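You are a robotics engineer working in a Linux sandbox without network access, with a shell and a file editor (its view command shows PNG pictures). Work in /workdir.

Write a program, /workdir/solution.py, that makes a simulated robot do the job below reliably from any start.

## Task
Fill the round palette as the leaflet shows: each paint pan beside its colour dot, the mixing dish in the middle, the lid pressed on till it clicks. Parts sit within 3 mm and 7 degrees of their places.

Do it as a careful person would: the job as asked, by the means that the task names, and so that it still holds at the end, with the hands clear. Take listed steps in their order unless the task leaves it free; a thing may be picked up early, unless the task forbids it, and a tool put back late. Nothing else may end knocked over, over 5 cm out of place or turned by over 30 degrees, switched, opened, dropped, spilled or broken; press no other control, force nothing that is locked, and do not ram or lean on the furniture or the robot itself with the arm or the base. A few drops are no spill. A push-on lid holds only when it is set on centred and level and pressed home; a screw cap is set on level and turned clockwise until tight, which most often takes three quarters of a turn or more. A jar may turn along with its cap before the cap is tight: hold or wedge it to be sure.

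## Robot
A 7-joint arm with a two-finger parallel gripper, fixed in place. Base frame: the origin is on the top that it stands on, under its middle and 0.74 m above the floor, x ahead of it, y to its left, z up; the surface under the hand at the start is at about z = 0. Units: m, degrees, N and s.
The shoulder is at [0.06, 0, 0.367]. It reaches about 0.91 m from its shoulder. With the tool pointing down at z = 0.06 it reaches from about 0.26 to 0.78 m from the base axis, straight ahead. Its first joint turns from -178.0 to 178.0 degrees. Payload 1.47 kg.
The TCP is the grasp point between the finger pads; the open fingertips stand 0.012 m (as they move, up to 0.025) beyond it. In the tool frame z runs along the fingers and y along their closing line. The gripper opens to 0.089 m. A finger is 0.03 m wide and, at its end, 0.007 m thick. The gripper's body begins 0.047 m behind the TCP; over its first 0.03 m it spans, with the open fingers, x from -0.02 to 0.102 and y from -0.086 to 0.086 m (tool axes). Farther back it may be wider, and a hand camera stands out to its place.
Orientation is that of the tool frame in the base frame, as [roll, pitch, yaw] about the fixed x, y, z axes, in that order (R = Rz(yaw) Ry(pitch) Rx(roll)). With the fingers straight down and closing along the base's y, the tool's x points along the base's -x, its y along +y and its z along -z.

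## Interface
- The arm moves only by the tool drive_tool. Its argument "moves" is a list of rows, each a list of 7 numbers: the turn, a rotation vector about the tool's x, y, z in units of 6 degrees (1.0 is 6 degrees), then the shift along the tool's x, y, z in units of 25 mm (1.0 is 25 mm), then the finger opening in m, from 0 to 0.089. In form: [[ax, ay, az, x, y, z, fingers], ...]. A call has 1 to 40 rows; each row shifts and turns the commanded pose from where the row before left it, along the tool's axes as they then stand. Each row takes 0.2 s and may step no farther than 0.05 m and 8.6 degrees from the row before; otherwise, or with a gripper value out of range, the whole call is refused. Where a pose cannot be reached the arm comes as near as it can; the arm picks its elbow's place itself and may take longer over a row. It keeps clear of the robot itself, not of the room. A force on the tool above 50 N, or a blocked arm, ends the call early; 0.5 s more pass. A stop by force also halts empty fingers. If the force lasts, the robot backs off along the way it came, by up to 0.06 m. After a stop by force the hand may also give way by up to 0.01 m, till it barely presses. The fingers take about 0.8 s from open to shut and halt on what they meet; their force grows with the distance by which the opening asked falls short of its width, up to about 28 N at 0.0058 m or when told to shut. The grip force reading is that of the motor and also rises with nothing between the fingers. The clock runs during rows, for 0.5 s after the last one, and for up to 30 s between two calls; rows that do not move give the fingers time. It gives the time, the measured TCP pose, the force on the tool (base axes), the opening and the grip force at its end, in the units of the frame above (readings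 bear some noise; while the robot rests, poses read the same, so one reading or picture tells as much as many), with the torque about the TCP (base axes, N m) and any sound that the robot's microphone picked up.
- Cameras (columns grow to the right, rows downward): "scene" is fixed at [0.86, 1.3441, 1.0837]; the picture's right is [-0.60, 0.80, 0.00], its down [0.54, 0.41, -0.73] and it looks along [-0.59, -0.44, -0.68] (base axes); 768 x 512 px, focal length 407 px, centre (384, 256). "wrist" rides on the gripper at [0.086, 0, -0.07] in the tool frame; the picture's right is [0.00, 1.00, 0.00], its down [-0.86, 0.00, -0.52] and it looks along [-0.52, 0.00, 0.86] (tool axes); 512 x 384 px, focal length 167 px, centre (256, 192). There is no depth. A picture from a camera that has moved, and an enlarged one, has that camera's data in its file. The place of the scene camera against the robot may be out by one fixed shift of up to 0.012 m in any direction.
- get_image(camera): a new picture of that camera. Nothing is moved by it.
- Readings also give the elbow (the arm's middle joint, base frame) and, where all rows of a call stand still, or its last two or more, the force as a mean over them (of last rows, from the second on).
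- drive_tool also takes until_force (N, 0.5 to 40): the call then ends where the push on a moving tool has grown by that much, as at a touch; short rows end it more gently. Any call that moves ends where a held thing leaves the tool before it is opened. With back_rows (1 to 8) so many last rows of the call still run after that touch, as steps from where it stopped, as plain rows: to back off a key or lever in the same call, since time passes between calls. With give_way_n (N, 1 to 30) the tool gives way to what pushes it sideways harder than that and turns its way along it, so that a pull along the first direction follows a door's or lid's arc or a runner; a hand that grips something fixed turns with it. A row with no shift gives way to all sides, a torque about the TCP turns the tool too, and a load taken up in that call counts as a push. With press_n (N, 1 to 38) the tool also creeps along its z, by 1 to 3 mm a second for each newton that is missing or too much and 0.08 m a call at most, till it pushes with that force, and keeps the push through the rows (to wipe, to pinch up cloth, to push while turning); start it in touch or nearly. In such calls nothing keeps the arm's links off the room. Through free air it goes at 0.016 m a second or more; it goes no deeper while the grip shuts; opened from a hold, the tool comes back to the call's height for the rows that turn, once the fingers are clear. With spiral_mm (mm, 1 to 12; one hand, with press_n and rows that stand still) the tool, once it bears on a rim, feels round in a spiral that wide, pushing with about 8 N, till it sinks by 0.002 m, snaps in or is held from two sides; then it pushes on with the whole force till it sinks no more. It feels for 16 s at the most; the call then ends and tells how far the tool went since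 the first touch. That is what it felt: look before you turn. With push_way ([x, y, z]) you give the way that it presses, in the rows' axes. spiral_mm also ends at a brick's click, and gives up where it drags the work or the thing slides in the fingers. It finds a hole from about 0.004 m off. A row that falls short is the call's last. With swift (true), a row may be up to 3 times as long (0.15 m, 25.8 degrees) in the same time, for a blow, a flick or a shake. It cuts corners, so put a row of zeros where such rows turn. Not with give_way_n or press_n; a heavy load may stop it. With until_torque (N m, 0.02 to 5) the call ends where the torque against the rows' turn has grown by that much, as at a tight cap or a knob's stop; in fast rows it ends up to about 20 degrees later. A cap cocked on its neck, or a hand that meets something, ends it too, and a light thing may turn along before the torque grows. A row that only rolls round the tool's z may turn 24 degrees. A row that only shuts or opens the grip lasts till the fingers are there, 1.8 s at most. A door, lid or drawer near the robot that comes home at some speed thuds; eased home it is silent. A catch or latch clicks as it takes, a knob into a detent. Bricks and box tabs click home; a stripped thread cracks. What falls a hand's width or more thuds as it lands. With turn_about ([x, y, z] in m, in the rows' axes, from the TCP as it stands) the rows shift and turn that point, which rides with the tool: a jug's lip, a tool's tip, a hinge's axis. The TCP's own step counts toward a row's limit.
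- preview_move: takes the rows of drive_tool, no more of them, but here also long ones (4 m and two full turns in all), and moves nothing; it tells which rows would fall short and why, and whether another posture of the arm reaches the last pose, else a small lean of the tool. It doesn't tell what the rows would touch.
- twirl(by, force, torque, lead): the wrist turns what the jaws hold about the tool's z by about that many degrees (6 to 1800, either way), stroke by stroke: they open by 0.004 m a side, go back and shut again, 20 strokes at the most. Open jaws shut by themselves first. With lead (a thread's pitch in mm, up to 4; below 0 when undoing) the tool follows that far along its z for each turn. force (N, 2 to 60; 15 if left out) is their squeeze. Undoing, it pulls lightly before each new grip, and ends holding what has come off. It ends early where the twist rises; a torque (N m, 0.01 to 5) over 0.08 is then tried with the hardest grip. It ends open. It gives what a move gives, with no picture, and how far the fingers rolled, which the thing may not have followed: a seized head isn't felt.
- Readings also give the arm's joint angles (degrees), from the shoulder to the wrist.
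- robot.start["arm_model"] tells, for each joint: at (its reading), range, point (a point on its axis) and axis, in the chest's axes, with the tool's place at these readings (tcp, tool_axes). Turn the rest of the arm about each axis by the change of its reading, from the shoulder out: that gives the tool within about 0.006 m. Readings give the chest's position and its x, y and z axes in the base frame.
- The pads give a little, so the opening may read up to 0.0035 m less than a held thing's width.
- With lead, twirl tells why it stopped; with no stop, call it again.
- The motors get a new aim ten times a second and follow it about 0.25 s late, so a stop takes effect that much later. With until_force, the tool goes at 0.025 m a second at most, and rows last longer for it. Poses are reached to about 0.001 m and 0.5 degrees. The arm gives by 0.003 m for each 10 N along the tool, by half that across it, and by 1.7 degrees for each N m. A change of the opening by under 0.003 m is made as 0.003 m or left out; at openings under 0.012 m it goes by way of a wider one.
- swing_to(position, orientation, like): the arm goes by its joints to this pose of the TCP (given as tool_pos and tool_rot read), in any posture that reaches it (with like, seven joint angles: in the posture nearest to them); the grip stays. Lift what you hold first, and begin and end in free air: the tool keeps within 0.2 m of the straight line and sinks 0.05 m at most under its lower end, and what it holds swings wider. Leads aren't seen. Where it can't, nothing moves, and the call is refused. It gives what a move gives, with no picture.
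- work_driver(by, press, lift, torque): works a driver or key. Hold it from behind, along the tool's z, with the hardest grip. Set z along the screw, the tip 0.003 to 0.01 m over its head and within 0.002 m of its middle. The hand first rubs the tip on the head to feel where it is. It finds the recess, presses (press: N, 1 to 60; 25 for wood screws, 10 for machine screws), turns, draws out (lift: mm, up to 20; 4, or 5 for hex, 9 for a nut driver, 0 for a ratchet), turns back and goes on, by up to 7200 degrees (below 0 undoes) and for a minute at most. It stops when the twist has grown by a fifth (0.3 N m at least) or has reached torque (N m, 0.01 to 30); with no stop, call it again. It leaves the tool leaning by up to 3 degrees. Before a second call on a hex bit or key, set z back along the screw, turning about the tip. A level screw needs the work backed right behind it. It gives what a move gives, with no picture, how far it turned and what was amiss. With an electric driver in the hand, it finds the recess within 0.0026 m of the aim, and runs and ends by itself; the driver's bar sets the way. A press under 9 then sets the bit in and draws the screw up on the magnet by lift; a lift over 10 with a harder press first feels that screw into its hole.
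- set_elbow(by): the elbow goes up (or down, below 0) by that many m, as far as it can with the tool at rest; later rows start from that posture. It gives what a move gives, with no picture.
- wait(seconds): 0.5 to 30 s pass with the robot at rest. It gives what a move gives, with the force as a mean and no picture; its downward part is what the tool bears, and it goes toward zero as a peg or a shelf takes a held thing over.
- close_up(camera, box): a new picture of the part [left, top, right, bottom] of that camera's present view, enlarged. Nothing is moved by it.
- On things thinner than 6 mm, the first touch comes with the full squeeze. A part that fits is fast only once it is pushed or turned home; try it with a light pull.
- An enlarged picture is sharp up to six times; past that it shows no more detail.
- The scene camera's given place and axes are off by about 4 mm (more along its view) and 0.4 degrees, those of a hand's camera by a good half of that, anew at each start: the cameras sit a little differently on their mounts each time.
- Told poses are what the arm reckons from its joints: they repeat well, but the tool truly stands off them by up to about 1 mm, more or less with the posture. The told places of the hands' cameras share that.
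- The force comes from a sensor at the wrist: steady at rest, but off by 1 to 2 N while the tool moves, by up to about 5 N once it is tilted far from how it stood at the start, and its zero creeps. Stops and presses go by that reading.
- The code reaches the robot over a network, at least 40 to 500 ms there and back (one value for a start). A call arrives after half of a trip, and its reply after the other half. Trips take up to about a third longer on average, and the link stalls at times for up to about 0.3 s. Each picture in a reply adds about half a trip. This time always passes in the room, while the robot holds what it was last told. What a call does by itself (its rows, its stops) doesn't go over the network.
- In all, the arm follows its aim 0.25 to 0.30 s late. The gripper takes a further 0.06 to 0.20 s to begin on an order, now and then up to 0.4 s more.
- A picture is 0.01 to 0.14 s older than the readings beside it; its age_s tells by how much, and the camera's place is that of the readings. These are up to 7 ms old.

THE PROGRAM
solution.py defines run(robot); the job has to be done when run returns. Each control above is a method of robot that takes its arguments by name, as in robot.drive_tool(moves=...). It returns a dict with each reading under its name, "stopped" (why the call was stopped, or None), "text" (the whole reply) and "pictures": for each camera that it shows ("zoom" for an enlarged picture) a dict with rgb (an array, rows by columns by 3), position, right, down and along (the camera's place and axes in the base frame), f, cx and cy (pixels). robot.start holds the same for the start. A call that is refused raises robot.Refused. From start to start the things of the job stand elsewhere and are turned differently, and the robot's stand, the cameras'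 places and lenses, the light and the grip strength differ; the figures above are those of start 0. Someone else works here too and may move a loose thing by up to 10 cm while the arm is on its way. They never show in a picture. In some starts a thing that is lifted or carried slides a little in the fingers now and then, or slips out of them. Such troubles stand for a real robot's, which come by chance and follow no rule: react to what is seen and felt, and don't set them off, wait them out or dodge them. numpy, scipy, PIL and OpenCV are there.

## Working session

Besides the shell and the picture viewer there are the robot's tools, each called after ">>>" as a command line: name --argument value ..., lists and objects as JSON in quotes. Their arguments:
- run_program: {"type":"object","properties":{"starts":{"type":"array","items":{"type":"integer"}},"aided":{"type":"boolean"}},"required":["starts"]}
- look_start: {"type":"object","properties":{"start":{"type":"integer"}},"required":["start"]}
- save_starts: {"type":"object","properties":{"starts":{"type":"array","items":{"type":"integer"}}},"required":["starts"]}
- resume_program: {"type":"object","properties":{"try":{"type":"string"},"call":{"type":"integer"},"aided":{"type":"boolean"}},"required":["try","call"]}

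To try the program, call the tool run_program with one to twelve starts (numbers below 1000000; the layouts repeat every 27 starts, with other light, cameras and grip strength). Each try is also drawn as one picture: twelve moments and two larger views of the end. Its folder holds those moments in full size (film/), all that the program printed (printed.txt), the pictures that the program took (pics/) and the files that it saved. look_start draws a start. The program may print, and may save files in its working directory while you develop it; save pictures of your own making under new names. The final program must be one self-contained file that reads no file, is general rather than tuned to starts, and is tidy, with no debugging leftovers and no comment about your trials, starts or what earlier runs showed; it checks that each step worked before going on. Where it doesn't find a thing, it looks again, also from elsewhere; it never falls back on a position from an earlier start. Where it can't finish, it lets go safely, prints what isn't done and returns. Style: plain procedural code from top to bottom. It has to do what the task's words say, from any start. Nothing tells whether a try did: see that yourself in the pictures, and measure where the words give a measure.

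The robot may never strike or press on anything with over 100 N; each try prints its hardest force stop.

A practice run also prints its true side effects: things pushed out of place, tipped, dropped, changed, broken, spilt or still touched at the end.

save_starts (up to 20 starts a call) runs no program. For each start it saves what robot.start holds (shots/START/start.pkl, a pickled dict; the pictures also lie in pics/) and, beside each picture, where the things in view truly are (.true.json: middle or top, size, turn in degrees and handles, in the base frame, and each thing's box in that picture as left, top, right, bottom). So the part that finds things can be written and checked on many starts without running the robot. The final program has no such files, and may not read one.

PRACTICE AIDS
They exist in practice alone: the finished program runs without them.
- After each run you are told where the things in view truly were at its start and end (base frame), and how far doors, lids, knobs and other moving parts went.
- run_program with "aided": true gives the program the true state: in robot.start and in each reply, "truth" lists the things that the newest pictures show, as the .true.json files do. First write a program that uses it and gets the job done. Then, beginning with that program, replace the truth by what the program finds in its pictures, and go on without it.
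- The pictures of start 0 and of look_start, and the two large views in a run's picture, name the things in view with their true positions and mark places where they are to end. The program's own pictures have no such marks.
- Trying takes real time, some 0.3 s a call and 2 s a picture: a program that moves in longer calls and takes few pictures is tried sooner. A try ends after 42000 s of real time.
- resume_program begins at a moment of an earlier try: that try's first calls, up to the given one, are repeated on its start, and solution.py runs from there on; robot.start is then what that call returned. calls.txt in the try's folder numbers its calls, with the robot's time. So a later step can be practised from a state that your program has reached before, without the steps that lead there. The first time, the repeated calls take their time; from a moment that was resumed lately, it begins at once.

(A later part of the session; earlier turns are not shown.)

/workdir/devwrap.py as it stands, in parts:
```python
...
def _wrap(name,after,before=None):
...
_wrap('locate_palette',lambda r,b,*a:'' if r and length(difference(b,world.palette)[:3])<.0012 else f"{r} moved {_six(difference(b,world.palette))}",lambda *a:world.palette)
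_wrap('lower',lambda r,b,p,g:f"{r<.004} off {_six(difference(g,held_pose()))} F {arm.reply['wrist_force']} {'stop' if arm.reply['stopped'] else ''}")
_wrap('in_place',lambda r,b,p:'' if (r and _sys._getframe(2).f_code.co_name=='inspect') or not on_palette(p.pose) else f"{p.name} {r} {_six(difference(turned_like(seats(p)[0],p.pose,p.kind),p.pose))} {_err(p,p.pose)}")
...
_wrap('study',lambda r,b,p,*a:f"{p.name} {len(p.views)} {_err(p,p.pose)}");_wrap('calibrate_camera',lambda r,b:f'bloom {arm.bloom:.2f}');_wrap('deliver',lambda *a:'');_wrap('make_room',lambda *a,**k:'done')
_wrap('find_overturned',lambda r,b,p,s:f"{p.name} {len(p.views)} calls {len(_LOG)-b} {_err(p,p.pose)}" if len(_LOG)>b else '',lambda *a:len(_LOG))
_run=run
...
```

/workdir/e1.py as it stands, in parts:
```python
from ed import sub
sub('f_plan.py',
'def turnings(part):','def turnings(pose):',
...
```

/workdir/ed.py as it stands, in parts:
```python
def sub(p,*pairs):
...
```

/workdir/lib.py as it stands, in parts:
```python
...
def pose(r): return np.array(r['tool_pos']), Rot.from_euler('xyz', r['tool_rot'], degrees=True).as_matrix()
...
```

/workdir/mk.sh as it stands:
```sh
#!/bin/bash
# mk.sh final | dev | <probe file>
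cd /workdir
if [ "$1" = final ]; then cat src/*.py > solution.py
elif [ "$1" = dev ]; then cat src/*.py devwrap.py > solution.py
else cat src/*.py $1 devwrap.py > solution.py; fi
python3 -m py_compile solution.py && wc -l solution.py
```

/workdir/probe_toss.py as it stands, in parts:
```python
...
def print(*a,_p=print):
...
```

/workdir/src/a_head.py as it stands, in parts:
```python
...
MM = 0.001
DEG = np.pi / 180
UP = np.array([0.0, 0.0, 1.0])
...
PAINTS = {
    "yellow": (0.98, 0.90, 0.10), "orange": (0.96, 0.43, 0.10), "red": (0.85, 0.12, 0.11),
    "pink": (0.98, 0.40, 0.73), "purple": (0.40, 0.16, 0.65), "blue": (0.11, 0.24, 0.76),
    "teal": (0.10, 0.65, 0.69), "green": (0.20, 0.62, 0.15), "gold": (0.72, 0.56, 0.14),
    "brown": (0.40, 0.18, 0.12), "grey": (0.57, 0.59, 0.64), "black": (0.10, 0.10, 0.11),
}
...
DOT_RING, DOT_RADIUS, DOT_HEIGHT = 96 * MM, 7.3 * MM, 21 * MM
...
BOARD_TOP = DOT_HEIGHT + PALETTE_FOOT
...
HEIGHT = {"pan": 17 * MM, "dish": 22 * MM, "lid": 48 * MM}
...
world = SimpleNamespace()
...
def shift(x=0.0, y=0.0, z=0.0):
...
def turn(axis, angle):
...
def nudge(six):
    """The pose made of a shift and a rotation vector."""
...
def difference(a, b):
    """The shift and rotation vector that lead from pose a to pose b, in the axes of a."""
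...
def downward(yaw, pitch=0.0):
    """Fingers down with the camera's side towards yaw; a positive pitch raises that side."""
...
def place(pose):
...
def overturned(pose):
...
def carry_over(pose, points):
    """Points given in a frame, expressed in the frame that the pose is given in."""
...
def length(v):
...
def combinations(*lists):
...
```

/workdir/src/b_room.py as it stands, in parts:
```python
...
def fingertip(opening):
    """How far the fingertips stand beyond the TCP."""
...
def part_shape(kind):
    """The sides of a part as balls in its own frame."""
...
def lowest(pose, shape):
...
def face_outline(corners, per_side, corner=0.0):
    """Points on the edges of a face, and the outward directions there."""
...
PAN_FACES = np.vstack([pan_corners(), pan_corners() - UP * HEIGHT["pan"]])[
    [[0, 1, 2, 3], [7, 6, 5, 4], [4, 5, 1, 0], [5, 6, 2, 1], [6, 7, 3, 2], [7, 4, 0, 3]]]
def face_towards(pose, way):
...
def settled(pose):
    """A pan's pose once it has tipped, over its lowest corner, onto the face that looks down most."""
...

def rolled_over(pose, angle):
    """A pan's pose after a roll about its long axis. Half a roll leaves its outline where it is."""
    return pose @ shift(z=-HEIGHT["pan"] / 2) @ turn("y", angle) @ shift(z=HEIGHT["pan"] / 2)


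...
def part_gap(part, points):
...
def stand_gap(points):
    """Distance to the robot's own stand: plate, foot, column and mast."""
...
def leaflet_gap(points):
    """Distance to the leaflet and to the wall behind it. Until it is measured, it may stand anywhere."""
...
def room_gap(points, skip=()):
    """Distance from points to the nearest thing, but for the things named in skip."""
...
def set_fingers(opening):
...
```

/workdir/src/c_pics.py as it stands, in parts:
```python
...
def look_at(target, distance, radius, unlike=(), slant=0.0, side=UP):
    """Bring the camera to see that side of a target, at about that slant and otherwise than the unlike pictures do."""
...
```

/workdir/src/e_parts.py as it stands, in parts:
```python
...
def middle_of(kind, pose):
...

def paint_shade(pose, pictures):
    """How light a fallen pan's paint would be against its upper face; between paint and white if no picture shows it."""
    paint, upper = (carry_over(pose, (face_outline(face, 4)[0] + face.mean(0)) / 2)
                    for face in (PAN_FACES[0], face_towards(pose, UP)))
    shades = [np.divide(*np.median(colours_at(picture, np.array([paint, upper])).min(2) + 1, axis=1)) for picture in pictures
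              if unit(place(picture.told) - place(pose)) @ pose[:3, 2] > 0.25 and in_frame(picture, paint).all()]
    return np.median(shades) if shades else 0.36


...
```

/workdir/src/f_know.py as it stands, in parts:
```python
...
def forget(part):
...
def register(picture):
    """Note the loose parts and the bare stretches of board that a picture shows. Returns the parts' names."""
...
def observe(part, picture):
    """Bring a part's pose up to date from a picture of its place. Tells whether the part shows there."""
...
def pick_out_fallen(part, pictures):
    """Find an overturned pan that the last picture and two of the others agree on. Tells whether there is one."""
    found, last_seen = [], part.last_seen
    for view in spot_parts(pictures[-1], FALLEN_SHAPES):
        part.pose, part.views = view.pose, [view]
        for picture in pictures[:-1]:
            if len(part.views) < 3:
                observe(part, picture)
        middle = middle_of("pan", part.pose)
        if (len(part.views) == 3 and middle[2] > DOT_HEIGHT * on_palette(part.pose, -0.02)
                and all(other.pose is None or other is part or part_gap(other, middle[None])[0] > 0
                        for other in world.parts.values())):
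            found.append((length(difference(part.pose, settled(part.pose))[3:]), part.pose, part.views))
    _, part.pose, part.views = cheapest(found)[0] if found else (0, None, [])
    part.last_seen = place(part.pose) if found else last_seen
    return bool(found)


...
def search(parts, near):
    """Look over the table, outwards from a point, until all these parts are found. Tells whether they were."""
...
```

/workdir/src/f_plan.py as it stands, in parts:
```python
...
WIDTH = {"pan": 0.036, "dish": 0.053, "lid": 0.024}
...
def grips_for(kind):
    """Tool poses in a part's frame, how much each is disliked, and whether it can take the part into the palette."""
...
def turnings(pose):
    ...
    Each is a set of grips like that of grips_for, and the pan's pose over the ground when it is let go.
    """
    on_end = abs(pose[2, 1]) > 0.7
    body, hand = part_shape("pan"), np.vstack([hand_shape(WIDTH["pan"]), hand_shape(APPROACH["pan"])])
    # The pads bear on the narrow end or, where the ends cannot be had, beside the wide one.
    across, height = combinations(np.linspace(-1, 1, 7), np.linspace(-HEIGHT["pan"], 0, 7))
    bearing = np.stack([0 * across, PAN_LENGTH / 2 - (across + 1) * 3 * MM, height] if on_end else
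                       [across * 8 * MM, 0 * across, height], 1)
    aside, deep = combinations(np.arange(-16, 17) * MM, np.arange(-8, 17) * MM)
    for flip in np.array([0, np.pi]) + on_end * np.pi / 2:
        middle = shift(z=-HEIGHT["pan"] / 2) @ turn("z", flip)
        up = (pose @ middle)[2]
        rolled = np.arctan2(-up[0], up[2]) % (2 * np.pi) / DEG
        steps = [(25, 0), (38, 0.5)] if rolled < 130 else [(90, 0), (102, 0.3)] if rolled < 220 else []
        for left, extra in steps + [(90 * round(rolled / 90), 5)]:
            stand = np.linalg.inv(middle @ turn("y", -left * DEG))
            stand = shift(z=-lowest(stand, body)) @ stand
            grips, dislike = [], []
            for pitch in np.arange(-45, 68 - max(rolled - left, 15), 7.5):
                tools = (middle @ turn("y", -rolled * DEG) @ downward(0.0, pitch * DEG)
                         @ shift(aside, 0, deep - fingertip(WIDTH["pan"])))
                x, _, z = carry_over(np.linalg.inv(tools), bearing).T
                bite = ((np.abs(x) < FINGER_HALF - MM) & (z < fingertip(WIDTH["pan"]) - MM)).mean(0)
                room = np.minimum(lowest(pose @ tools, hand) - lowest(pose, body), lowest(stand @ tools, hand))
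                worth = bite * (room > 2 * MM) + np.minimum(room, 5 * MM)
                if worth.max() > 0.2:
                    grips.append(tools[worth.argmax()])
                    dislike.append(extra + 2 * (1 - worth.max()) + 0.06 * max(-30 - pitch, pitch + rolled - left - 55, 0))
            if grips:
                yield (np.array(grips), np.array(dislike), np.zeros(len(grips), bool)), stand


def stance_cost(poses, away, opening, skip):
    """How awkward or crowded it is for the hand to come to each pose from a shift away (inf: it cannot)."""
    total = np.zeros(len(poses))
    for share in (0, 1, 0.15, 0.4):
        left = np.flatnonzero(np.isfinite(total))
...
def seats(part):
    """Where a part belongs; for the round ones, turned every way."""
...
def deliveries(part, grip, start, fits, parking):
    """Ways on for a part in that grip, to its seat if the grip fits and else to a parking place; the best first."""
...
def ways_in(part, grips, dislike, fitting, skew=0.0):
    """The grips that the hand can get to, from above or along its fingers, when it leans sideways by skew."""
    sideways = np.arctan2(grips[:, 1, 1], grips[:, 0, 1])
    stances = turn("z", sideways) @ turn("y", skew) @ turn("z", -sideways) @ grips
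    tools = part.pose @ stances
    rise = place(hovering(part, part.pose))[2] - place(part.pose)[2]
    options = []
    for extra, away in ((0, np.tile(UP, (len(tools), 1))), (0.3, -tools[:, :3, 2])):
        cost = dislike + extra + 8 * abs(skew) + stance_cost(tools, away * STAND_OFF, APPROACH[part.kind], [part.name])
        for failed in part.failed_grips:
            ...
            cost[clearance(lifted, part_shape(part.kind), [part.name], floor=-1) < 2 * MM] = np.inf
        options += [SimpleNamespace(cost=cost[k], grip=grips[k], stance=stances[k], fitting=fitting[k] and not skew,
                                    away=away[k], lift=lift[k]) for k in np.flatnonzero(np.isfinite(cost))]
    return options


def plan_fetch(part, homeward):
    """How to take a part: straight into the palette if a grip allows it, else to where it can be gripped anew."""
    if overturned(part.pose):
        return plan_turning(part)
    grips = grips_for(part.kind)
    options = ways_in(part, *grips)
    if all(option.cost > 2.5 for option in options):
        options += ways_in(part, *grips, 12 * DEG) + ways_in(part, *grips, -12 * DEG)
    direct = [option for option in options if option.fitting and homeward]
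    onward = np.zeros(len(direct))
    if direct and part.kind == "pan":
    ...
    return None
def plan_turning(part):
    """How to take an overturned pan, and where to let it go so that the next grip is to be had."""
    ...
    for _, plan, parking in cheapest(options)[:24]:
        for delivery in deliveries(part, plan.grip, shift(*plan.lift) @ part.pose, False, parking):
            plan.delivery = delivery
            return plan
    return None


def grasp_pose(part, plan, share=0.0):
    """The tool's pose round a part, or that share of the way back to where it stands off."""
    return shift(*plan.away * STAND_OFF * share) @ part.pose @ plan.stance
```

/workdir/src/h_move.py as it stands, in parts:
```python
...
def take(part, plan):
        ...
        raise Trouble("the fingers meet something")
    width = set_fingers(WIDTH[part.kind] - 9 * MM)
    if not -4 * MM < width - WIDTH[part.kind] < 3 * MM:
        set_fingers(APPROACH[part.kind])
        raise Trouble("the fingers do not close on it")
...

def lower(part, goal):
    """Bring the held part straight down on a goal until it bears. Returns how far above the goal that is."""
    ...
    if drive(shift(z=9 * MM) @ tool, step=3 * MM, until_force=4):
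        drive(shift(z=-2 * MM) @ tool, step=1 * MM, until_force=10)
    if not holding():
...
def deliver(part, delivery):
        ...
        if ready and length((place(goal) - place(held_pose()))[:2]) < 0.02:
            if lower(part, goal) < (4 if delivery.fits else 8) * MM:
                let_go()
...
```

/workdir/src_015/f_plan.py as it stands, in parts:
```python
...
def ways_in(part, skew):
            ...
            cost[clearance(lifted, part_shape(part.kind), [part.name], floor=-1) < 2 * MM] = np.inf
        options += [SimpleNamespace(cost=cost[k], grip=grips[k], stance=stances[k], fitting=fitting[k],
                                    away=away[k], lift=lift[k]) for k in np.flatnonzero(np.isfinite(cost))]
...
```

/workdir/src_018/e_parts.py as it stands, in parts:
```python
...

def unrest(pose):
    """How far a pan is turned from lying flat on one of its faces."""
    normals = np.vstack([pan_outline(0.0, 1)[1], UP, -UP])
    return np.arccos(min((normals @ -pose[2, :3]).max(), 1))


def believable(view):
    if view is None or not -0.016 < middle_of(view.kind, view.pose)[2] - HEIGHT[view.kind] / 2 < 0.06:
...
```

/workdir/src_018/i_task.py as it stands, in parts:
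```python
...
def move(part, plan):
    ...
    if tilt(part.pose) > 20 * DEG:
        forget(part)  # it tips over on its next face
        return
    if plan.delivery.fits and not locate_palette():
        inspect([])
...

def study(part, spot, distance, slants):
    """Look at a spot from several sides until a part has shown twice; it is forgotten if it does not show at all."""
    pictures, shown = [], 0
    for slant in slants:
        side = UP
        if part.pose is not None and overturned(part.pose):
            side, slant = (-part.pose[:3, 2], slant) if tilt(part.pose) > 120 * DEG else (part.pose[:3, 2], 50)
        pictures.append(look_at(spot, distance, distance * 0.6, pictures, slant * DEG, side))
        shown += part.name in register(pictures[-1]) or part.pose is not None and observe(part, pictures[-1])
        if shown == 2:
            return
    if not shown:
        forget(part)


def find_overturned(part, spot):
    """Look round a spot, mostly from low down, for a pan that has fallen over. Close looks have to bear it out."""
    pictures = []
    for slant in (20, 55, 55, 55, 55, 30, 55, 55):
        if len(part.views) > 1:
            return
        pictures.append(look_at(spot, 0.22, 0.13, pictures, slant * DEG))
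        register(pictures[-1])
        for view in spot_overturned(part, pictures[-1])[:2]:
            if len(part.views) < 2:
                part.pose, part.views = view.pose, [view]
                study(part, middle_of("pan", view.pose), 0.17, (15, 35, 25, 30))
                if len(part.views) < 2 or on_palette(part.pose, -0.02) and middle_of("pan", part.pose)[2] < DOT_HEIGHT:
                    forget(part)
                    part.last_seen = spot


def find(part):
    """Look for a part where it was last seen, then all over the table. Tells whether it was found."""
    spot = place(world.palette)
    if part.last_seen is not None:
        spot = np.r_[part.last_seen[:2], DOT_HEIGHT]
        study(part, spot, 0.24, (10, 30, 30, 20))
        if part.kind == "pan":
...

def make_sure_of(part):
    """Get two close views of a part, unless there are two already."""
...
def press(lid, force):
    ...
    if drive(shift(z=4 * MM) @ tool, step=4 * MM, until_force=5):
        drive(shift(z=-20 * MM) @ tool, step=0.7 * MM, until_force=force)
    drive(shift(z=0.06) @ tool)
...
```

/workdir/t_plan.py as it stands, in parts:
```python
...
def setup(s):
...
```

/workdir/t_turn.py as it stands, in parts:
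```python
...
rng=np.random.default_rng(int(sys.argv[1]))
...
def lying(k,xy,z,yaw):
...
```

```bash
cd /workdir && python3 - <<'E'
from ed import sub
sub('b_room.py','''def rolled_over(pose, angle):
    """A pan's pose after a roll about its long axis. Half a roll leaves its outline where it is."""
    return pose @ shift(z=-HEIGHT["pan"] / 2) @ turn("y", angle) @ shift(z=HEIGHT["pan"] / 2)
''','''def unrest(pose):
    return length(difference(pose, settled(pose))[3:])


# Half a roll about its long axis swaps a pan's top and underside, and leaves its outline where it is.
HALF_ROLL = turn("y", np.pi) @ shift(z=HEIGHT["pan"])
''')
sub('e_parts.py','''def paint_shade(pose, pictures):
    """How light a fallen pan's paint would be against its upper face; between paint and white if no picture shows it."""
''','''def look_alikes(pose):
    """The resting poses of a fallen pan in which its upper face looks as it does in this one."""
    seen, poses = carry_over(pose, face_towards(pose, UP)), []
    for corners in (np.roll(face, k, 0) for face in PAN_FACES[1:] for k in range(4)):
        rotation, misfit = Rotation.align_vectors(seen - seen.mean(0), corners - corners.mean(0))
        if misfit < 2 * MM:
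            poses.append(nudge(np.r_[seen.mean(0), rotation.as_rotvec()]) @ shift(*-corners.mean(0)))
    return [each for each in poses if unrest(each) < min(map(unrest, poses)) + DEG]


def paint_shade(part, pose, pictures):
    """How light a fallen pan's paint would be against its upper face; between paint and white if no picture shows it."""
''','''if shades else 0.36''','''if shades else 0.4 * np.sqrt(min(PAINTS[part.name]))''')
sub('f_know.py','length(difference(part.pose, settled(part.pose))[3:])','unrest(part.pose)')
sub('f_plan.py',
'''            for pitch in np.arange(-45, 68 - max(rolled - left, 15), 7.5):
''','''            for pitch, spare in zip(*combinations(np.arange(-45, 68 - max(rolled - left, 15), 7.5), [2 * MM, 8 * MM])):
''',
'''                room = np.minimum(lowest(pose @ tools, hand) - lowest(pose, body), lowest(stand @ tools, hand))
                worth = bite * (room > 2 * MM) + np.minimum(room, 5 * MM)
''','''                room = np.minimum(lowest(pose @ tools, hand) - lowest(pose, body) - spare, lowest(stand @ tools, hand) - 2 * MM)
                worth = bite * (room > 0) + np.minimum(room, 3 * MM)
''',
'''    if overturned(part.pose):
        return plan_turning(part)
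    grips = grips_for(part.kind)
    options = ways_in(part, *grips)
    if all(option.cost > 2.5 for option in options):
        options += ways_in(part, *grips, 12 * DEG) + ways_in(part, *grips, -12 * DEG)
''','''    if overturned(part.pose):
        return plan_turning(part)
    grips, dislike, fitting = grips_for(part.kind)
    options = ways_in(part, grips, dislike, fitting)
    if all(option.cost > 2.5 for option in options):
        for shallower, skew in ((0, 12 * DEG), (0, -12 * DEG), (4.5 * MM, 0)):
            options += ways_in(part, shift(z=shallower) @ grips, dislike + 400 * shallower, np.zeros_like(fitting), skew)
''','fitting=fitting[k] and not skew,','fitting=fitting[k],',
'''        for delivery in deliveries(part, plan.grip, shift(*plan.lift) @ part.pose, False, parking):
            plan.delivery = delivery
            return plan
    return None
''','''        for delivery in deliveries(part, plan.grip, shift(*plan.lift) @ part.pose, False, parking):
            plan.delivery = delivery
            return plan
    if overturned(part.pose @ HALF_ROLL):
        return None
    # Hemmed in and on its face, it is first moved just as it would be if it stood upright.
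    plan = plan_fetch(SimpleNamespace(**{**vars(part), "pose": part.pose @ HALF_ROLL}), homeward=False)
    if plan is not None:
        plan.grip, plan.stance, plan.delivery.goal = HALF_ROLL @ plan.grip, HALF_ROLL @ plan.stance, plan.delivery.goal @ HALF_ROLL
    return plan
''')
sub('h_move.py','''def lower(part, goal):''','''def lower(part, goal, force):''','until_force=10)','until_force=force)',
'lower(part, goal) <','lower(part, goal, 10 if delivery.fits else 4) <')
s=open('/workdir/src/i_task.py').read()
a=s.index('def study');b=s.index('def make_sure_of')
s=s[:a]+'''def study(part, spot, distance, slants):
    """Look at a spot from several sides until a part has shown twice; it is forgotten if it does not show at all."""
    pictures, shown = [], 0
    for slant in slants:
        if shown < 2:
            pictures.append(look_at(spot, distance, distance * 0.6, pictures, slant * DEG))
            shown += part.name in register(pictures[-1]) or part.pose is not None and observe(part, pictures[-1])
    if not shown:
        forget(part)
    return pictures


def find_fallen(part, spot, pictures):
    """Go on looking round a spot for a pan that may have fallen over. If it has, see on which side its paint is."""
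    for distance, slant in ((0.22, 20), (0.22, 35), (0.3, 10), (0.22, 35), (0.34, 25), (0.18, 10), (0.34, 0), (0.22, 45)):
        if len(part.views) > 1:
            return
        pictures.append(look_at(spot, distance, distance * 0.6, pictures, slant * DEG))
        if part.name not in register(pictures[-1]) and pick_out_fallen(part, pictures):
            poses = look_alikes(part.pose)
            if len(poses) > 1:
                pictures += [look_at(place(pose), 0.17, 0.06, slant=50 * DEG, side=pose[:3, 2]) for pose in poses]
                part.pose, part.views = min(poses, key=lambda pose: paint_shade(part, pose, pictures)), []
            return


def find(part):
    """Look for a part where it was last seen, then all over the table. Tells whether it was found."""
    spot = place(world.palette)
    if part.last_seen is not None:
        spot = np.r_[part.last_seen[:2], DOT_HEIGHT]
        pictures = study(part, spot, 0.24, (10, 30, 30, 20))
        if part.kind == "pan":
            find_fallen(part, spot, pictures)
    return search([part], spot)


'''+s[b:]
open('/workdir/src/i_task.py','w').write(s)
sub('i_task.py','''        forget(part)  # it tips over on its next face
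        return
''','''        part.pose = settled(part.pose)
        make_sure_of(part)
        return
''')
s=open('/workdir/devwrap.py').read()
s=s.replace("_wrap('find_overturned',lambda r,b,p,s:","_wrap('find_fallen',lambda r,b,p,*s:").replace("_wrap('lower',lambda r,b,p,g:","_wrap('lower',lambda r,b,p,g,f:")
open('/workdir/devwrap.py','w').write(s)
E
cat > t_mc.py <<'E'
"random drops along carry routes, with the palette part filled"
src=open('t_turn.py').read().split('for s in map')[0];exec(src)
body=part_shape('pan');dense=np.vstack([face_outline(f,6)[0] for f in PAN_FACES]+[(face_outline(f,3)[0]+f.mean(0))/2 for f in PAN_FACES])
count={}
for it in range(int(sys.argv[2])):
    s=rng.integers(27);B=setup(s);L=list(PAINTS);n=rng.integers(12)
    for name in L[:n]: q=world.parts[name];q.pose=seats(q)[0];q.seated=True
    part=world.parts[L[n]];a,b=place(part.pose),place(seats(part)[0]);k=rng.choice([5,5,4,4,1,3,2])
    for _ in range(200):
        xy=(a+(b-a)*rng.uniform(0,1))[:2]+rng.normal(0,.03,2);yaw=rng.uniform(-3.2,3.2)
        r=length(xy-place(world.palette)[:2]);l=carry_over(np.linalg.inv(B),np.array([[*xy,0]]))[0]
        for z in ([.026,.037] if r<.085 else [.021] if r<.106 else [BOARD_TOP] if abs(l[0])<.395 and abs(l[1])<.165 else [0]):
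            P=lying(k,xy,z,yaw) if k<5 else shift(*xy,z+.017)@turn('z',yaw)
            pts=carry_over(P,dense)+UP*.0003
            ok=room_gap(pts,[part.name]+['palette']*int(.085<r<.106)).min()>-.0001 and (z<.037 or r>.04)
            if ok: break
        if ok: break
    part.pose=P;part.last_seen=place(P);t=time.time();pl=plan_fetch(part,True)
    key=(['narrow','side','wide','side','upside','upright'][k],'pal' if r<.106 else 'board')
    c=count.setdefault(key,[0,0]);c[0]+=1
    if pl is None:
        c[1]+=1;near=sorted((round(part_gap(o,middle_of('pan',P)[None])[0]*1000),o.name,o.seated) for o in world.parts.values() if o is not part)[:2]
        print('NONE',s,n,key,f"z{z} r{r*1000:.0f} stand {stand_gap(place(P))*1000:.0f} leaf {leaflet_gap(place(P))*1000:.0f}",near,flush=True)
print(count)
E
./mk.sh dev; OMP_NUM_THREADS=1 timeout 560 python3 t_mc.py 0 70 > o0.txt 2>&1 & OMP_NUM_THREADS=1 timeout 560 python3 t_mc.py 1 70 > o1.txt 2>&1; wait; cat o0.txt o1.txt | cut -c1-250
```

```text
1901 solution.py
Traceback (most recent call last):
  File "/workdir/t_mc.py", line 23, in <module>
    print('NONE',s,n,key,f"z{z} r{r*1000:.0f} stand {stand_gap(place(P))*1000:.0f} leaf {leaflet_gap(place(P))*1000:.0f}",near,flush=True)
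                                                                                        ^^^^^^^^^^^^^^^^^^^^^^^^^^^^^^^^
TypeError: unsupported format string passed to numpy.ndarray.__format__
Traceback (most recent call last):
  File "/workdir/t_mc.py", line 23, in <module>
    print('NONE',s,n,key,f"z{z} r{r*1000:.0f} stand {stand_gap(place(P))*1000:.0f} leaf {leaflet_gap(place(P))*1000:.0f}",near,flush=True)
                                                                                        ^^^^^^^^^^^^^^^^^^^^^^^^^^^^^^^^
TypeError: unsupported format string passed to numpy.ndarray.__format__
```

```bash
cd /workdir && sed -i 's/leaflet_gap(place(P))\*1000/leaflet_gap(place(P)[None])[0]*1000/' t_mc.py; OMP_NUM_THREADS=1 timeout 560 python3 t_mc.py 0 80 > o0.txt 2>&1 & OMP_NUM_THREADS=1 timeout 560 python3 t_mc.py 1 80 > o1.txt 2>&1; wait; cat o0.txt o1.txt | cut -c1-290
```

```text
NONE 21 1 ('wide', 'pal') z0.021 r92 stand 234 leaf 217 [(72, 'purple', False), (92, 'yellow', True)]
NONE 18 4 ('wide', 'board') z0.009000000000000001 r130 stand 181 leaf 267 [(83, 'pink', True), (123, 'red', True)]
NONE 21 8 ('side', 'board') z0.009000000000000001 r127 stand 388 leaf 190 [(66, 'green', True), (108, 'black', False)]
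NONE 9 9 ('side', 'board') z0.009000000000000001 r351 stand 576 leaf 193 [(87, 'dish', False), (124, 'black', False)]
NONE 4 8 ('side', 'board') z0.009000000000000001 r135 stand 379 leaf 161 [(109, 'green', True), (127, 'blue', True)]
NONE 1 5 ('wide', 'pal') z0.021 r96 stand 179 leaf 258 [(36, 'purple', True), (77, 'pink', True)]
```

```bash
cd /workdir && python3 - <<'E'
from ed import sub
sub('f_plan.py',
'combinations(np.arange(-16, 17) * MM, np.arange(-8, 17) * MM)','combinations(np.arange(-16, 17, 2) * MM, np.arange(-7, 17, 1.5) * MM)',
'''                yield (np.array(grips), np.array(dislike), np.zeros(len(grips), bool)), stand
''','''                yield (np.array(grips), np.array(dislike), np.zeros(len(grips), bool)), stand
    if abs(pose[2, 2]) < 0.5:  # it can also be moved by its top and underside
        yaw, pitch = combinations(np.arctan2(pose[1, 2], pose[0, 2]) + np.array([-90, 90]) * DEG, np.array([0, 25, 45]) * DEG)
        tools = shift(*middle_of("pan", pose)) @ downward(yaw, pitch) @ shift(z=-fingertip(HEIGHT["pan"]))
        stand = shift(*-middle_of("pan", pose)[:2], -lowest(settled(pose), body)) @ settled(pose)
        yield (np.linalg.inv(pose) @ tools, 5.5 + pitch, np.zeros(len(tools), bool)), stand
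''')
sub('h_move.py','''    width = set_fingers(WIDTH[part.kind] - 9 * MM)
    if not -4 * MM < width - WIDTH[part.kind] < 3 * MM:
''','''    width = HEIGHT[part.kind] if abs(plan.grip[2, 1]) > 0.7 else WIDTH[part.kind]
    if not -4 * MM < set_fingers(max(width - 9 * MM, 12 * MM)) - width < 3 * MM:
''')
E
sed -i 's/^print(count)/    if it%10==9: open(f"cnt{sys.argv[1]}.txt","w").write(str(count))/' t_mc.py
./mk.sh dev; OMP_NUM_THREADS=1 timeout 500 python3 t_mc.py 0 200 > o0.txt 2>&1 & OMP_NUM_THREADS=1 timeout 500 python3 t_mc.py 1 200 > o1.txt 2>&1; wait; cat o0.txt o1.txt cnt0.txt cnt1.txt| cut -c1-390
```

```text
1906 solution.py
{('upside', 'board'): [11, 0], ('side', 'pal'): [4, 0], ('upside', 'pal'): [8, 0], ('side', 'board'): [9, 0], ('upright', 'pal'): [7, 0], ('upright', 'board'): [5, 0], ('wide', 'pal'): [4, 0], ('wide', 'board'): [2, 0]}{('side', 'board'): [14, 0], ('side', 'pal'): [8, 0], ('upside', 'board'): [13, 0], ('upright', 'pal'): [6, 0], ('wide', 'board'): [2, 0], ('upright', 'board'): [9, 0], ('
```

```bash
cd /workdir && python3 an.py 018_start34 690 745 | cut -c1-150; python3 an.py 018_start30 440 470 | cut -c1-170; python3 an.py 018_start30 995 1010 | cut -c1-260
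```

```text
== 018_start34
 690 1197.3 take opening 0.0356
 694 1209.9 lower True off [ 0.5  0.4  0.6  0.  -0.1 -0.2] F [-1.8, -0.3, 7.7] 
 697 1213.6 plan_fetch grey at [0.461 0.2   0.026] pitch 25 tilt 0>0 cost 0.1 fits True along False skew False
 702 1225.4 come_to True err [-0.3 -1.3  0.9] tilt 0.0/0 yaw -0.1
 704 1229.1 take TROUBLE the fingers meet something
 705 1231.2 plan_fetch grey at [0.461 0.2   0.027] pitch 45 tilt 0>0 cost 0.7 fits True along False skew False
 710 1237.2 come_to True err [-0.  -1.2 -0.3] tilt 0.0/0 yaw -0.1
 712 1240.9 take TROUBLE the fingers meet something
 713 1243.0 plan_fetch grey at [0.461 0.2   0.026] pitch 25 tilt 0>0 cost 0.7 fits True along False skew False
 719 1254.6 come_to True err [-1.6 -0.7 -0.1] tilt 0.0/0 yaw -0.3
 721 1258.2 take TROUBLE the fingers meet something
 722 1260.4 plan_fetch grey at [0.459 0.2   0.026] pitch -0 tilt 0>0 cost 0.7 fits True along False skew False
 728 1267.8 come_to True err [-1.4 -0.9  0.5] tilt 0.0/0 yaw -0.3
 730 1271.2 take TROUBLE the fingers meet something
 731 1273.3 plan_fetch grey at [0.46  0.2   0.027] pitch 0 tilt 0>0 cost 0.7 fits True along False skew False
 736 1282.4 come_to True err [ 0.1 -1.4  0.2] tilt 0.0/0 yaw -0.1
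 738 1285.5 take TROUBLE the fingers meet something
 739 1287.7 plan_fetch grey at [0.461 0.2   0.027] pitch 45 tilt 0>0 cost 1.6 fits True along False skew False
 745 1299.4 come_to True err [-1.5 -1.7  1.3] tilt 7.3/0 yaw -0.0
== 018_start30
 442  699.6 study red 3 err [0.2 0.3 1.3] tilt 91.1/90 yaw -2.7
 442  699.6 find_overturned red 3 calls 8 err [0.2 0.3 1.3] tilt 91.1/90 yaw -2.7
 443  701.3 search True calls 1
 443  701.3 plan_fetch red at [0.469 0.077 0.023] pitch -14 tilt 91>25 cost 1.0 fits False along False skew False
 448  711.5 come_to True err [-0.2  0.9  0.1] tilt 91.8/90 yaw -5.5
 452  718.3 take opening 0.036
 454  724.2 !! carry<carry stopped in row 1: the held thing left the tool; the commanded pose is now the measured one None
 454  724.7 lower TROUBLE it has slipped out of the fingers
 454  724.7 deliver TROUBLE it has slipped out of the fingers
 463  737.1 study red 2 err [1.2 0.  0.3] tilt 0.0/0 yaw -0.1
 464  739.5 search True calls 1
 464  739.5 plan_fetch red at [0.462 0.136 0.027] pitch 0 tilt 0>0 cost 0.4 fits True along False skew False
 470  749.2 come_to True err [ 0.3  0.8 -0.8] tilt 0.0/0 yaw -0.2
== 018_start30
 996 1620.8 in_place teal True [-0.3 -0.1 -0.1  0.  -0.   0.2] err [ 1.  -0.9 -1.1] tilt 0.0/0 yaw -0.2
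 996 1620.8 plan_fetch green at [ 0.018 -0.246  0.026] pitch 15 tilt 0>0 cost 1.0 fits True along True skew False
1004 1635.9 come_to True err [-0.2 -0.   0.5] tilt 0.0/0 yaw -0.4
1005 1635.9 in_reach NO would fall short: row 11 (row 11: the arm would meet the robot's body; short by 0.031 m and 15.0 degrees; another posture of the arm reaches the last pose)
1005 1635.9 take TROUBLE the arm would fall short
1006 1638.3 plan_fetch green at [ 0.02  -0.246  0.027] pitch 15 tilt 0>0 cost 0.7 fits False along False skew False
```

```bash
cd /workdir && ./mk.sh probe_toss.py
```

```text
1938 solution.py
```

>>> run_program --starts '[28,30,34,41]' --aided true

```text
start 28: the program ran to its end; ended at 1525 s after 775 calls; force stops 0; side effects: none; picture: runs/019_start28/film.png
truly, at the start (base frame, m): yellow paint pan middle [0.538, -0.189, 0.018], turned 54.0 degrees; orange paint pan middle [0.117, -0.201, 0.018], turned -7.0 degrees; red paint pan middle [0.62, -0.277, 0.018], turned -102.0 degrees; pink paint pan middle [0.649, -0.135, 0.018], turned -41.0 degrees; purple paint pan middle [0.283, -0.147, 0.018], turned -89.0 degrees; blue paint pan middle [0.485, -0.34, 0.018], turned -55.0 degrees; teal paint pan middle [0.513, 0.01, 0.009], turned -178.0 degrees; green paint pan middle [0.04, -0.188, 0.018], turned 160.0 degrees; gold paint pan middle [0.51, -0.268, 0.018], turned 68.0 degrees; brown paint pan middle [0.699, -0.281, 0.018], turned -148.0 degrees; grey paint pan middle [-0.025, -0.188, 0.018], turned 172.0 degrees; black paint pan middle [0.575, -0.363, 0.018], turned -165.0 degrees; mixing dish middle [0.692, -0.363, 0.02], turned 157.0 degrees; clear palette lid middle [0.075, -0.343, 0.033], turned 180.0 degrees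; leaflet middle [0.304, -0.584, 0.133], turned -179.0 degrees; round palette middle [0.33, -0.298, 0.018], turned -180.0 degrees
truly, at the end (base frame, m): yellow paint pan middle [0.33, -0.357, 0.029], turned 180.0 degrees; orange paint pan middle [0.301, -0.35, 0.029], turned 150.0 degrees; red paint pan middle [0.28, -0.328, 0.029], turned 120.0 degrees; pink paint pan middle [0.272, -0.298, 0.029], turned 90.0 degrees; purple paint pan middle [0.279, -0.269, 0.029], turned 60.0 degrees; blue paint pan middle [0.301, -0.247, 0.029], turned 30.0 degrees; teal paint pan middle [0.33, -0.239, 0.029], turned 0.0 degrees; green paint pan middle [0.361, -0.247, 0.029], turned -30.0 degrees; gold paint pan middle [0.381, -0.27, 0.029], turned -60.0 degrees; brown paint pan middle [0.389, -0.298, 0.029], turned -90.0 degrees; grey paint pan middle [0.381, -0.328, 0.029], turned -120.0 degrees; black paint pan middle [0.359, -0.349, 0.029], turned -150.0 degrees; mixing dish middle [0.329, -0.298, 0.031], turned 140.0 degrees; clear palette lid middle [0.33, -0.298, 0.044], turned -117.0 degrees; round palette middle [0.33, -0.298, 0.018], turned 180.0 degrees; palette board middle [0.33, -0.298, 0.005], turned 180.0 degrees
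red: the fingers do not close on it
red: it has slipped out of the fingers
teal: it is not where it was
teal: it is not where it was
Done: the palette is filled and its lid has clicked.
calls 776 pics 228 robot time 1524.8 real 1055

start 30: the program ran to its end; ended at 5693 s after 6174 calls; force stops 0; side effects: none; picture: runs/019_start30/film.png
truly, at the start (base frame, m): yellow paint pan middle [0.366, 0.054, 0.018], turned -178.0 degrees; red paint pan middle [0.445, 0.077, 0.018], turned 18.0 degrees; pink paint pan middle [0.531, 0.228, 0.014], turned -31.0 degrees; purple paint pan middle [0.124, -0.161, 0.018], turned 150.0 degrees; blue paint pan middle [0.544, -0.072, 0.018], turned -56.0 degrees; teal paint pan middle [0.391, 0.168, 0.018], turned -150.0 degrees; green paint pan middle [0.02, -0.246, 0.018], turned -155.0 degrees; gold paint pan middle [0.408, -0.014, 0.018], turned -180.0 degrees; brown paint pan middle [0.581, 0.13, 0.018], turned 109.0 degrees; grey paint pan middle [-0.026, -0.292, 0.018], turned -143.0 degrees; black paint pan middle [0.522, 0.008, 0.018], turned -120.0 degrees; mixing dish middle [0.639, -0.028, 0.018], turned -91.0 degrees; clear palette lid middle [0.154, -0.331, 0.033], turned -135.0 degrees; leaflet middle [0.497, -0.313, 0.133], turned -135.0 degrees; round palette middle [0.303, -0.119, 0.018], turned -135.0 degrees; palette board middle [0.303, -0.119, 0.005], turned -135.0 degrees
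truly, at the end (base frame, m): yellow paint pan middle [0.386, -0.145, 0.034], turned 165.0 degrees; red paint pan middle [0.445, 0.077, 0.018], turned 18.0 degrees; pink paint pan middle [0.531, 0.228, 0.014], turned -31.0 degrees; purple paint pan middle [0.124, -0.161, 0.018], turned 150.0 degrees; blue paint pan middle [0.544, -0.072, 0.018], turned -56.0 degrees; teal paint pan middle [0.391, 0.168, 0.018], turned -150.0 degrees; green paint pan middle [0.02, -0.246, 0.018], turned -155.0 degrees; gold paint pan middle [0.408, -0.014, 0.018], turned -180.0 degrees; brown paint pan middle [0.581, 0.13, 0.018], turned 109.0 degrees; grey paint pan middle [-0.026, -0.292, 0.018], turned -143.0 degrees; black paint pan middle [0.522, 0.008, 0.018], turned -120.0 degrees; mixing dish middle [0.639, -0.028, 0.018], turned -91.0 degrees; clear palette lid middle [0.154, -0.331, 0.033], turned -135.0 degrees; round palette middle [0.303, -0.119, 0.018], turned -135.0 degrees; palette board middle [0.303, -0.119, 0.005], turned -135.0 degrees; leaflet middle [0.497, -0.313, 0.133], turned -135.0 degrees
way for the hand
green: there is no clear way for the hand
green: there is no clear way for the hand
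green: there is no clear way for the hand
green: there is no clear way for the hand
green: there is no clear way for the hand
green: there is no clear way for the hand
green: there is no clear way for the hand
green: there is no clear way for the hand
gold: there is no clear way for the hand
gold: there is no clear way for the hand
gold: there is no clear way for the hand
gold: there is no clear way for the hand
gold: there is no clear way for the hand
gold: there is no clear way for the hand
gold: there is no clear way for the hand
gold: there is no clear way for the hand
gold: there is no clear way for the hand
gold: there is no clear way for the hand
gold: there is no clear way for the hand
gold: there is no clear way for the hand
brown: there is no clear way for the hand
brown: there is no clear way for the hand
brown: there is no clear way for the hand
brown: there is no clear way for the hand
brown: there is no clear way for the hand
brown: there is no clear way for the hand
brown: there is no clear way for the hand
brown: there is no clear way for the hand
brown: there is no clear way for the hand
brown: there is no clear way for the hand
brown: there is no clear way for the hand
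brown: there is no clear way for the hand
grey: the camera cannot get a view
grey: the camera cannot get a view
grey: the camera cannot get a view
grey: the camera cannot get a view
grey: the camera cannot get a view
grey: the camera cannot get a view
grey: the camera cannot get a view
grey: the camera cannot get a view
grey: the camera cannot get a view
grey: the camera cannot get a view
grey: the camera cannot get a view
grey: the camera cannot get a view
black: there is no clear way for the hand
black: there is no clear way for the hand
black: there is no clear way for the hand
black: there is no clear way for the hand
black: there is no clear way for the hand
black: there is no clear way for the hand
black: there is no clear way for the hand
black: there is no clear way for the hand
black: there is no clear way for the hand
black: there is no clear way for the hand
black: there is no clear way for the hand
black: there is no clear way for the hand
palette: the camera cannot get a view
Not done: the lid is not pressed on; not in place: yellow, orange, red, pink, purple, blue, teal, green, gold, brown, grey, black, dish, lid.
calls 6175 pics 21 robot time 5693.3 real 3235

start 34: the program ran to its end; ended at 2423 s after 1386 calls; force stops 0; side effects: none; picture: runs/019_start34/film.png
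truly, at the start (base frame, m): yellow paint pan middle [0.487, 0.213, 0.018], turned -123.0 degrees; orange paint pan middle [0.207, -0.059, 0.018], turned -155.0 degrees; red paint pan middle [0.626, 0.201, 0.018], turned 36.0 degrees; pink paint pan middle [0.577, 0.39, 0.018], turned -149.0 degrees; purple paint pan middle [0.255, 0.076, 0.015], turned -175.0 degrees; blue paint pan middle [0.672, 0.074, 0.018], turned 44.0 degrees; teal paint pan middle [0.518, 0.337, 0.016], turned 128.0 degrees; green paint pan middle [0.161, -0.105, 0.018], turned -155.0 degrees; gold paint pan middle [0.54, 0.181, 0.018], turned 40.0 degrees; brown paint pan middle [0.691, 0.327, 0.018], turned 166.0 degrees; grey paint pan middle [0.115, -0.151, 0.018], turned -143.0 degrees; black paint pan middle [0.663, 0.15, 0.018], turned -120.0 degrees; mixing dish middle [0.713, 0.23, 0.02], turned 117.0 degrees; clear palette lid middle [0.296, -0.19, 0.033], turned -135.0 degrees; round palette middle [0.444, 0.023, 0.018], turned -135.0 degrees; palette board middle [0.444, 0.023, 0.005], turned -135.0 degrees
truly, at the end (base frame, m): yellow paint pan middle [0.486, -0.019, 0.029], turned -135.0 degrees; orange paint pan middle [0.459, -0.035, 0.029], turned -165.0 degrees; red paint pan middle [0.428, -0.034, 0.029], turned 165.0 degrees; pink paint pan middle [0.402, -0.019, 0.029], turned 135.0 degrees; purple paint pan middle [0.387, 0.008, 0.029], turned 105.0 degrees; blue paint pan middle [0.387, 0.037, 0.029], turned 75.0 degrees; teal paint pan middle [0.376, 0.119, 0.022], turned -44.0 degrees; green paint pan middle [0.429, 0.08, 0.029], turned 15.0 degrees; gold paint pan middle [0.502, 0.241, 0.018], turned -34.0 degrees; brown paint pan middle [0.485, 0.064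, 0.029], turned -45.0 degrees; grey paint pan middle [0.501, 0.038, 0.029], turned -75.0 degrees; black paint pan middle [0.501, 0.008, 0.029], turned -105.0 degrees; mixing dish middle [0.713, 0.23, 0.02], turned 117.0 degrees; clear palette lid middle [0.296, -0.19, 0.033], turned -135.0 degrees
truly, parts that move: window handle turns from 0 (shut) to 90 (open) degrees: 0 at the start, 0 to 0 on the way, 0 at the end
teal: it is nowhere to be seen
green: it has slipped out of the fingers
gold: it is not where it was
gold: it is not where it was
gold: it is nowhere to be seen
teal: it is not where it was
teal: it is not where it was
teal: it is not where it was
teal: it is not where it was
teal: it is not where it was
teal: it is not where it was
Traceback (most recent call last):
  File "solution.py", line 1934, in run
    try: _run(_Proxy(robot))
         ~~~~^^^^^^^^^^^^^^^
  File "solution.py", line 1819, in run
    closed = fill(PAINTS) and fill([*PAINTS, "dish"]) and close_lid()
             ~~~~^^^^^^^^
  File "solution.py", line 1766, in fill
    bring_home(part)
    ~~~~~~~~~~^^^^^^
  File "solution.py", line 1718, in bring_home
    if part.pose is None and not find(part):
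                                 ~~~~^^^^^^
  File "solution.py", line 1686, in find
    return search([part], spot)
  File "solution.py", line 1912, in _w
    try: r=f(*a,**k)
           ~^^^^^^^^
  File "solution.py", line 1861, in search
    if _n[0]>2: raise RuntimeError('stop')
                ^^^^^^^^^^^^^^^^^^^^^^^^^^
RuntimeError: stop

calls 1387 pics 437 robot time 2423.0 real 1555

start 41: the program ran to its end; ended at 2648 s after 1513 calls; force stops 0; side effects: none; picture: runs/019_start41/film.png
truly, at the start (base frame, m): yellow paint pan middle [0.512, 0.212, 0.018], turned -150.0 degrees; orange paint pan middle [0.207, -0.059, 0.018], turned -155.0 degrees; red paint pan middle [0.603, 0.21, 0.018], turned -130.0 degrees; pink paint pan middle [0.62, 0.428, 0.013], turned 180.0 degrees; purple paint pan middle [0.246, 0.035, 0.018], turned -120.0 degrees; blue paint pan middle [0.607, 0.126, 0.018], turned -99.0 degrees; teal paint pan middle [0.548, 0.305, 0.018], turned -96.0 degrees; green paint pan middle [0.161, -0.105, 0.018], turned -155.0 degrees; gold paint pan middle [0.547, 0.153, 0.018], turned -130.0 degrees; brown paint pan middle [0.692, 0.294, 0.018], turned -143.0 degrees; grey paint pan middle [0.115, -0.151, 0.018], turned -143.0 degrees; black paint pan middle [0.7, 0.127, 0.018], turned -55.0 degrees; mixing dish middle [0.74, 0.217, 0.02], turned -35.0 degrees; clear palette lid middle [0.296, -0.19, 0.033], turned -135.0 degrees; round palette middle [0.444, 0.023, 0.018], turned -135.0 degrees; leaflet middle [0.66, -0.16, 0.133], turned -136.0 degrees
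truly, at the end (base frame, m): yellow paint pan middle [0.486, -0.02, 0.029], turned -135.0 degrees; orange paint pan middle [0.46, -0.034, 0.029], turned -165.0 degrees; red paint pan middle [0.429, -0.035, 0.029], turned 165.0 degrees; pink paint pan middle [0.403, -0.02, 0.029], turned 134.0 degrees; purple paint pan middle [0.388, 0.008, 0.029], turned 105.0 degrees; blue paint pan middle [0.388, 0.037, 0.029], turned 74.0 degrees; teal paint pan middle [0.403, 0.063, 0.029], turned 45.0 degrees; green paint pan middle [0.43, 0.08, 0.029], turned 15.0 degrees; gold paint pan middle [0.46, 0.079, 0.029], turned -15.0 degrees; brown paint pan middle [0.486, 0.064, 0.029], turned -45.0 degrees; grey paint pan middle [0.501, 0.037, 0.029], turned -75.0 degrees; black paint pan middle [0.502, 0.006, 0.029], turned -105.0 degrees; mixing dish middle [0.444, 0.023, 0.031], turned -25.0 degrees; clear palette lid middle [0.444, 0.022, 0.044], turned -60.0 degrees; round palette middle [0.444, 0.022, 0.018], turned -135.0 degrees; palette board middle [0.444, 0.023, 0.005], turned -135.0 degrees
truly, parts that move: window handle turns from 0 (shut) to 90 (open) degrees: 0 at the start, 0 to 0 on the way, 0 at the end
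yellow: it is not where it was
yellow: the fingers meet something
yellow: it is not where it was
yellow: it is not where it was
yellow: it is not where it was
yellow: it is not where it was
yellow: it is not where it was
yellow: it is not where it was
yellow: it is not where it was
gold: it is not where it was
grey: it is not where it was
grey: it is not where it was
grey: it is not where it was
black: it is not where it was
black: it is not where it was
black: it is not where it was
black: it is not where it was
black: it is not where it was
Done: the palette is filled and its lid has clicked.
calls 1514 pics 471 robot time 2648.1 real 2054
```

```bash
cd /workdir; head -40 runs/019_start30/notes.txt | cut -c1-200; echo; grep -c . runs/019_start30/notes.txt
```

```text
  22   28.9 calibrate_camera bloom 0.50
  44   58.9 search True calls 22
  44   58.9 plan_fetch yellow at [0.369 0.054 0.017] pitch -0 tilt 0>0 cost 0.5 fits True along False skew False
  50   68.4 come_to True err [-0.1  1.  -0.9] tilt 0.0/0 yaw 0.1
  54   75.1 take opening 0.036
  60   83.0 DROP yellow [0.386, -0.145, 0.034] tilt 18 z [0.019, 0.049] from palette 87
  60   83.0 deliver TROUBLE x
  93  113.2 study TROUBLE the camera cannot get a view
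 125  139.9 study TROUBLE the camera cannot get a view
 157  166.5 study TROUBLE the camera cannot get a view
 189  193.3 study TROUBLE the camera cannot get a view
 221  219.8 study TROUBLE the camera cannot get a view
 253  246.5 study TROUBLE the camera cannot get a view
 285  273.3 study TROUBLE the camera cannot get a view
 317  299.9 study TROUBLE the camera cannot get a view
 349  326.5 study TROUBLE the camera cannot get a view
 381  353.2 study TROUBLE the camera cannot get a view
 413  379.9 study TROUBLE the camera cannot get a view
 413  379.9 plan_fetch orange at [ 0.065 -0.201  0.026] pitch 15 tilt 0>0 cost 1.5 fits True along False skew False
 418  385.5 come_to TROUBLE there is no clear way for the hand
 418  385.5 plan_fetch orange at [ 0.065 -0.201  0.026] pitch 35 tilt 0>0 cost 0.9 fits False along False skew False
 423  392.0 come_to TROUBLE there is no clear way for the hand
 423  392.0 plan_fetch orange at [ 0.065 -0.201  0.026] pitch 25 tilt 0>0 cost 0.9 fits False along False skew False
 428  398.3 come_to TROUBLE there is no clear way for the hand
 428  398.3 plan_fetch orange at [ 0.065 -0.201  0.026] pitch -25 tilt 0>0 cost 1.3 fits False along False skew False
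 433  404.7 come_to TROUBLE there is no clear way for the hand
 433  404.7 plan_fetch orange at [ 0.065 -0.201  0.026] pitch -35 tilt 0>0 cost 1.4 fits False along False skew False
 438  411.1 come_to TROUBLE there is no clear way for the hand
 438  411.1 plan_fetch orange at [ 0.065 -0.201  0.026] pitch 15 tilt 0>0 cost 1.6 fits False along False skew False
 443  417.4 come_to TROUBLE there is no clear way for the hand
 443  417.4 plan_fetch orange at [ 0.065 -0.201  0.026] pitch 45 tilt 0>0 cost 1.7 fits False along False skew False
 448  423.8 come_to TROUBLE there is no clear way for the hand
 448  423.8 plan_fetch orange at [ 0.065 -0.201  0.026] pitch -25 tilt 0>0 cost 1.8 fits False along False skew False
 453  430.2 come_to TROUBLE there is no clear way for the hand
 453  430.2 plan_fetch orange at [ 0.065 -0.201  0.026] pitch 35 tilt 0>0 cost 1.9 fits False along False skew False
 458  436.6 come_to TROUBLE there is no clear way for the hand
 458  436.6 plan_fetch orange at [ 0.065 -0.201  0.026] pitch 55 tilt 0>0 cost 2.0 fits False along False skew False
 463  442.9 come_to TROUBLE there is no clear way for the hand
 463  442.9 plan_fetch orange at [ 0.065 -0.201  0.026] pitch 15 tilt 0>0 cost 4.6 fits True along False skew False
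 468  448.6 come_to TROUBLE there is no clear way for the hand

730
```

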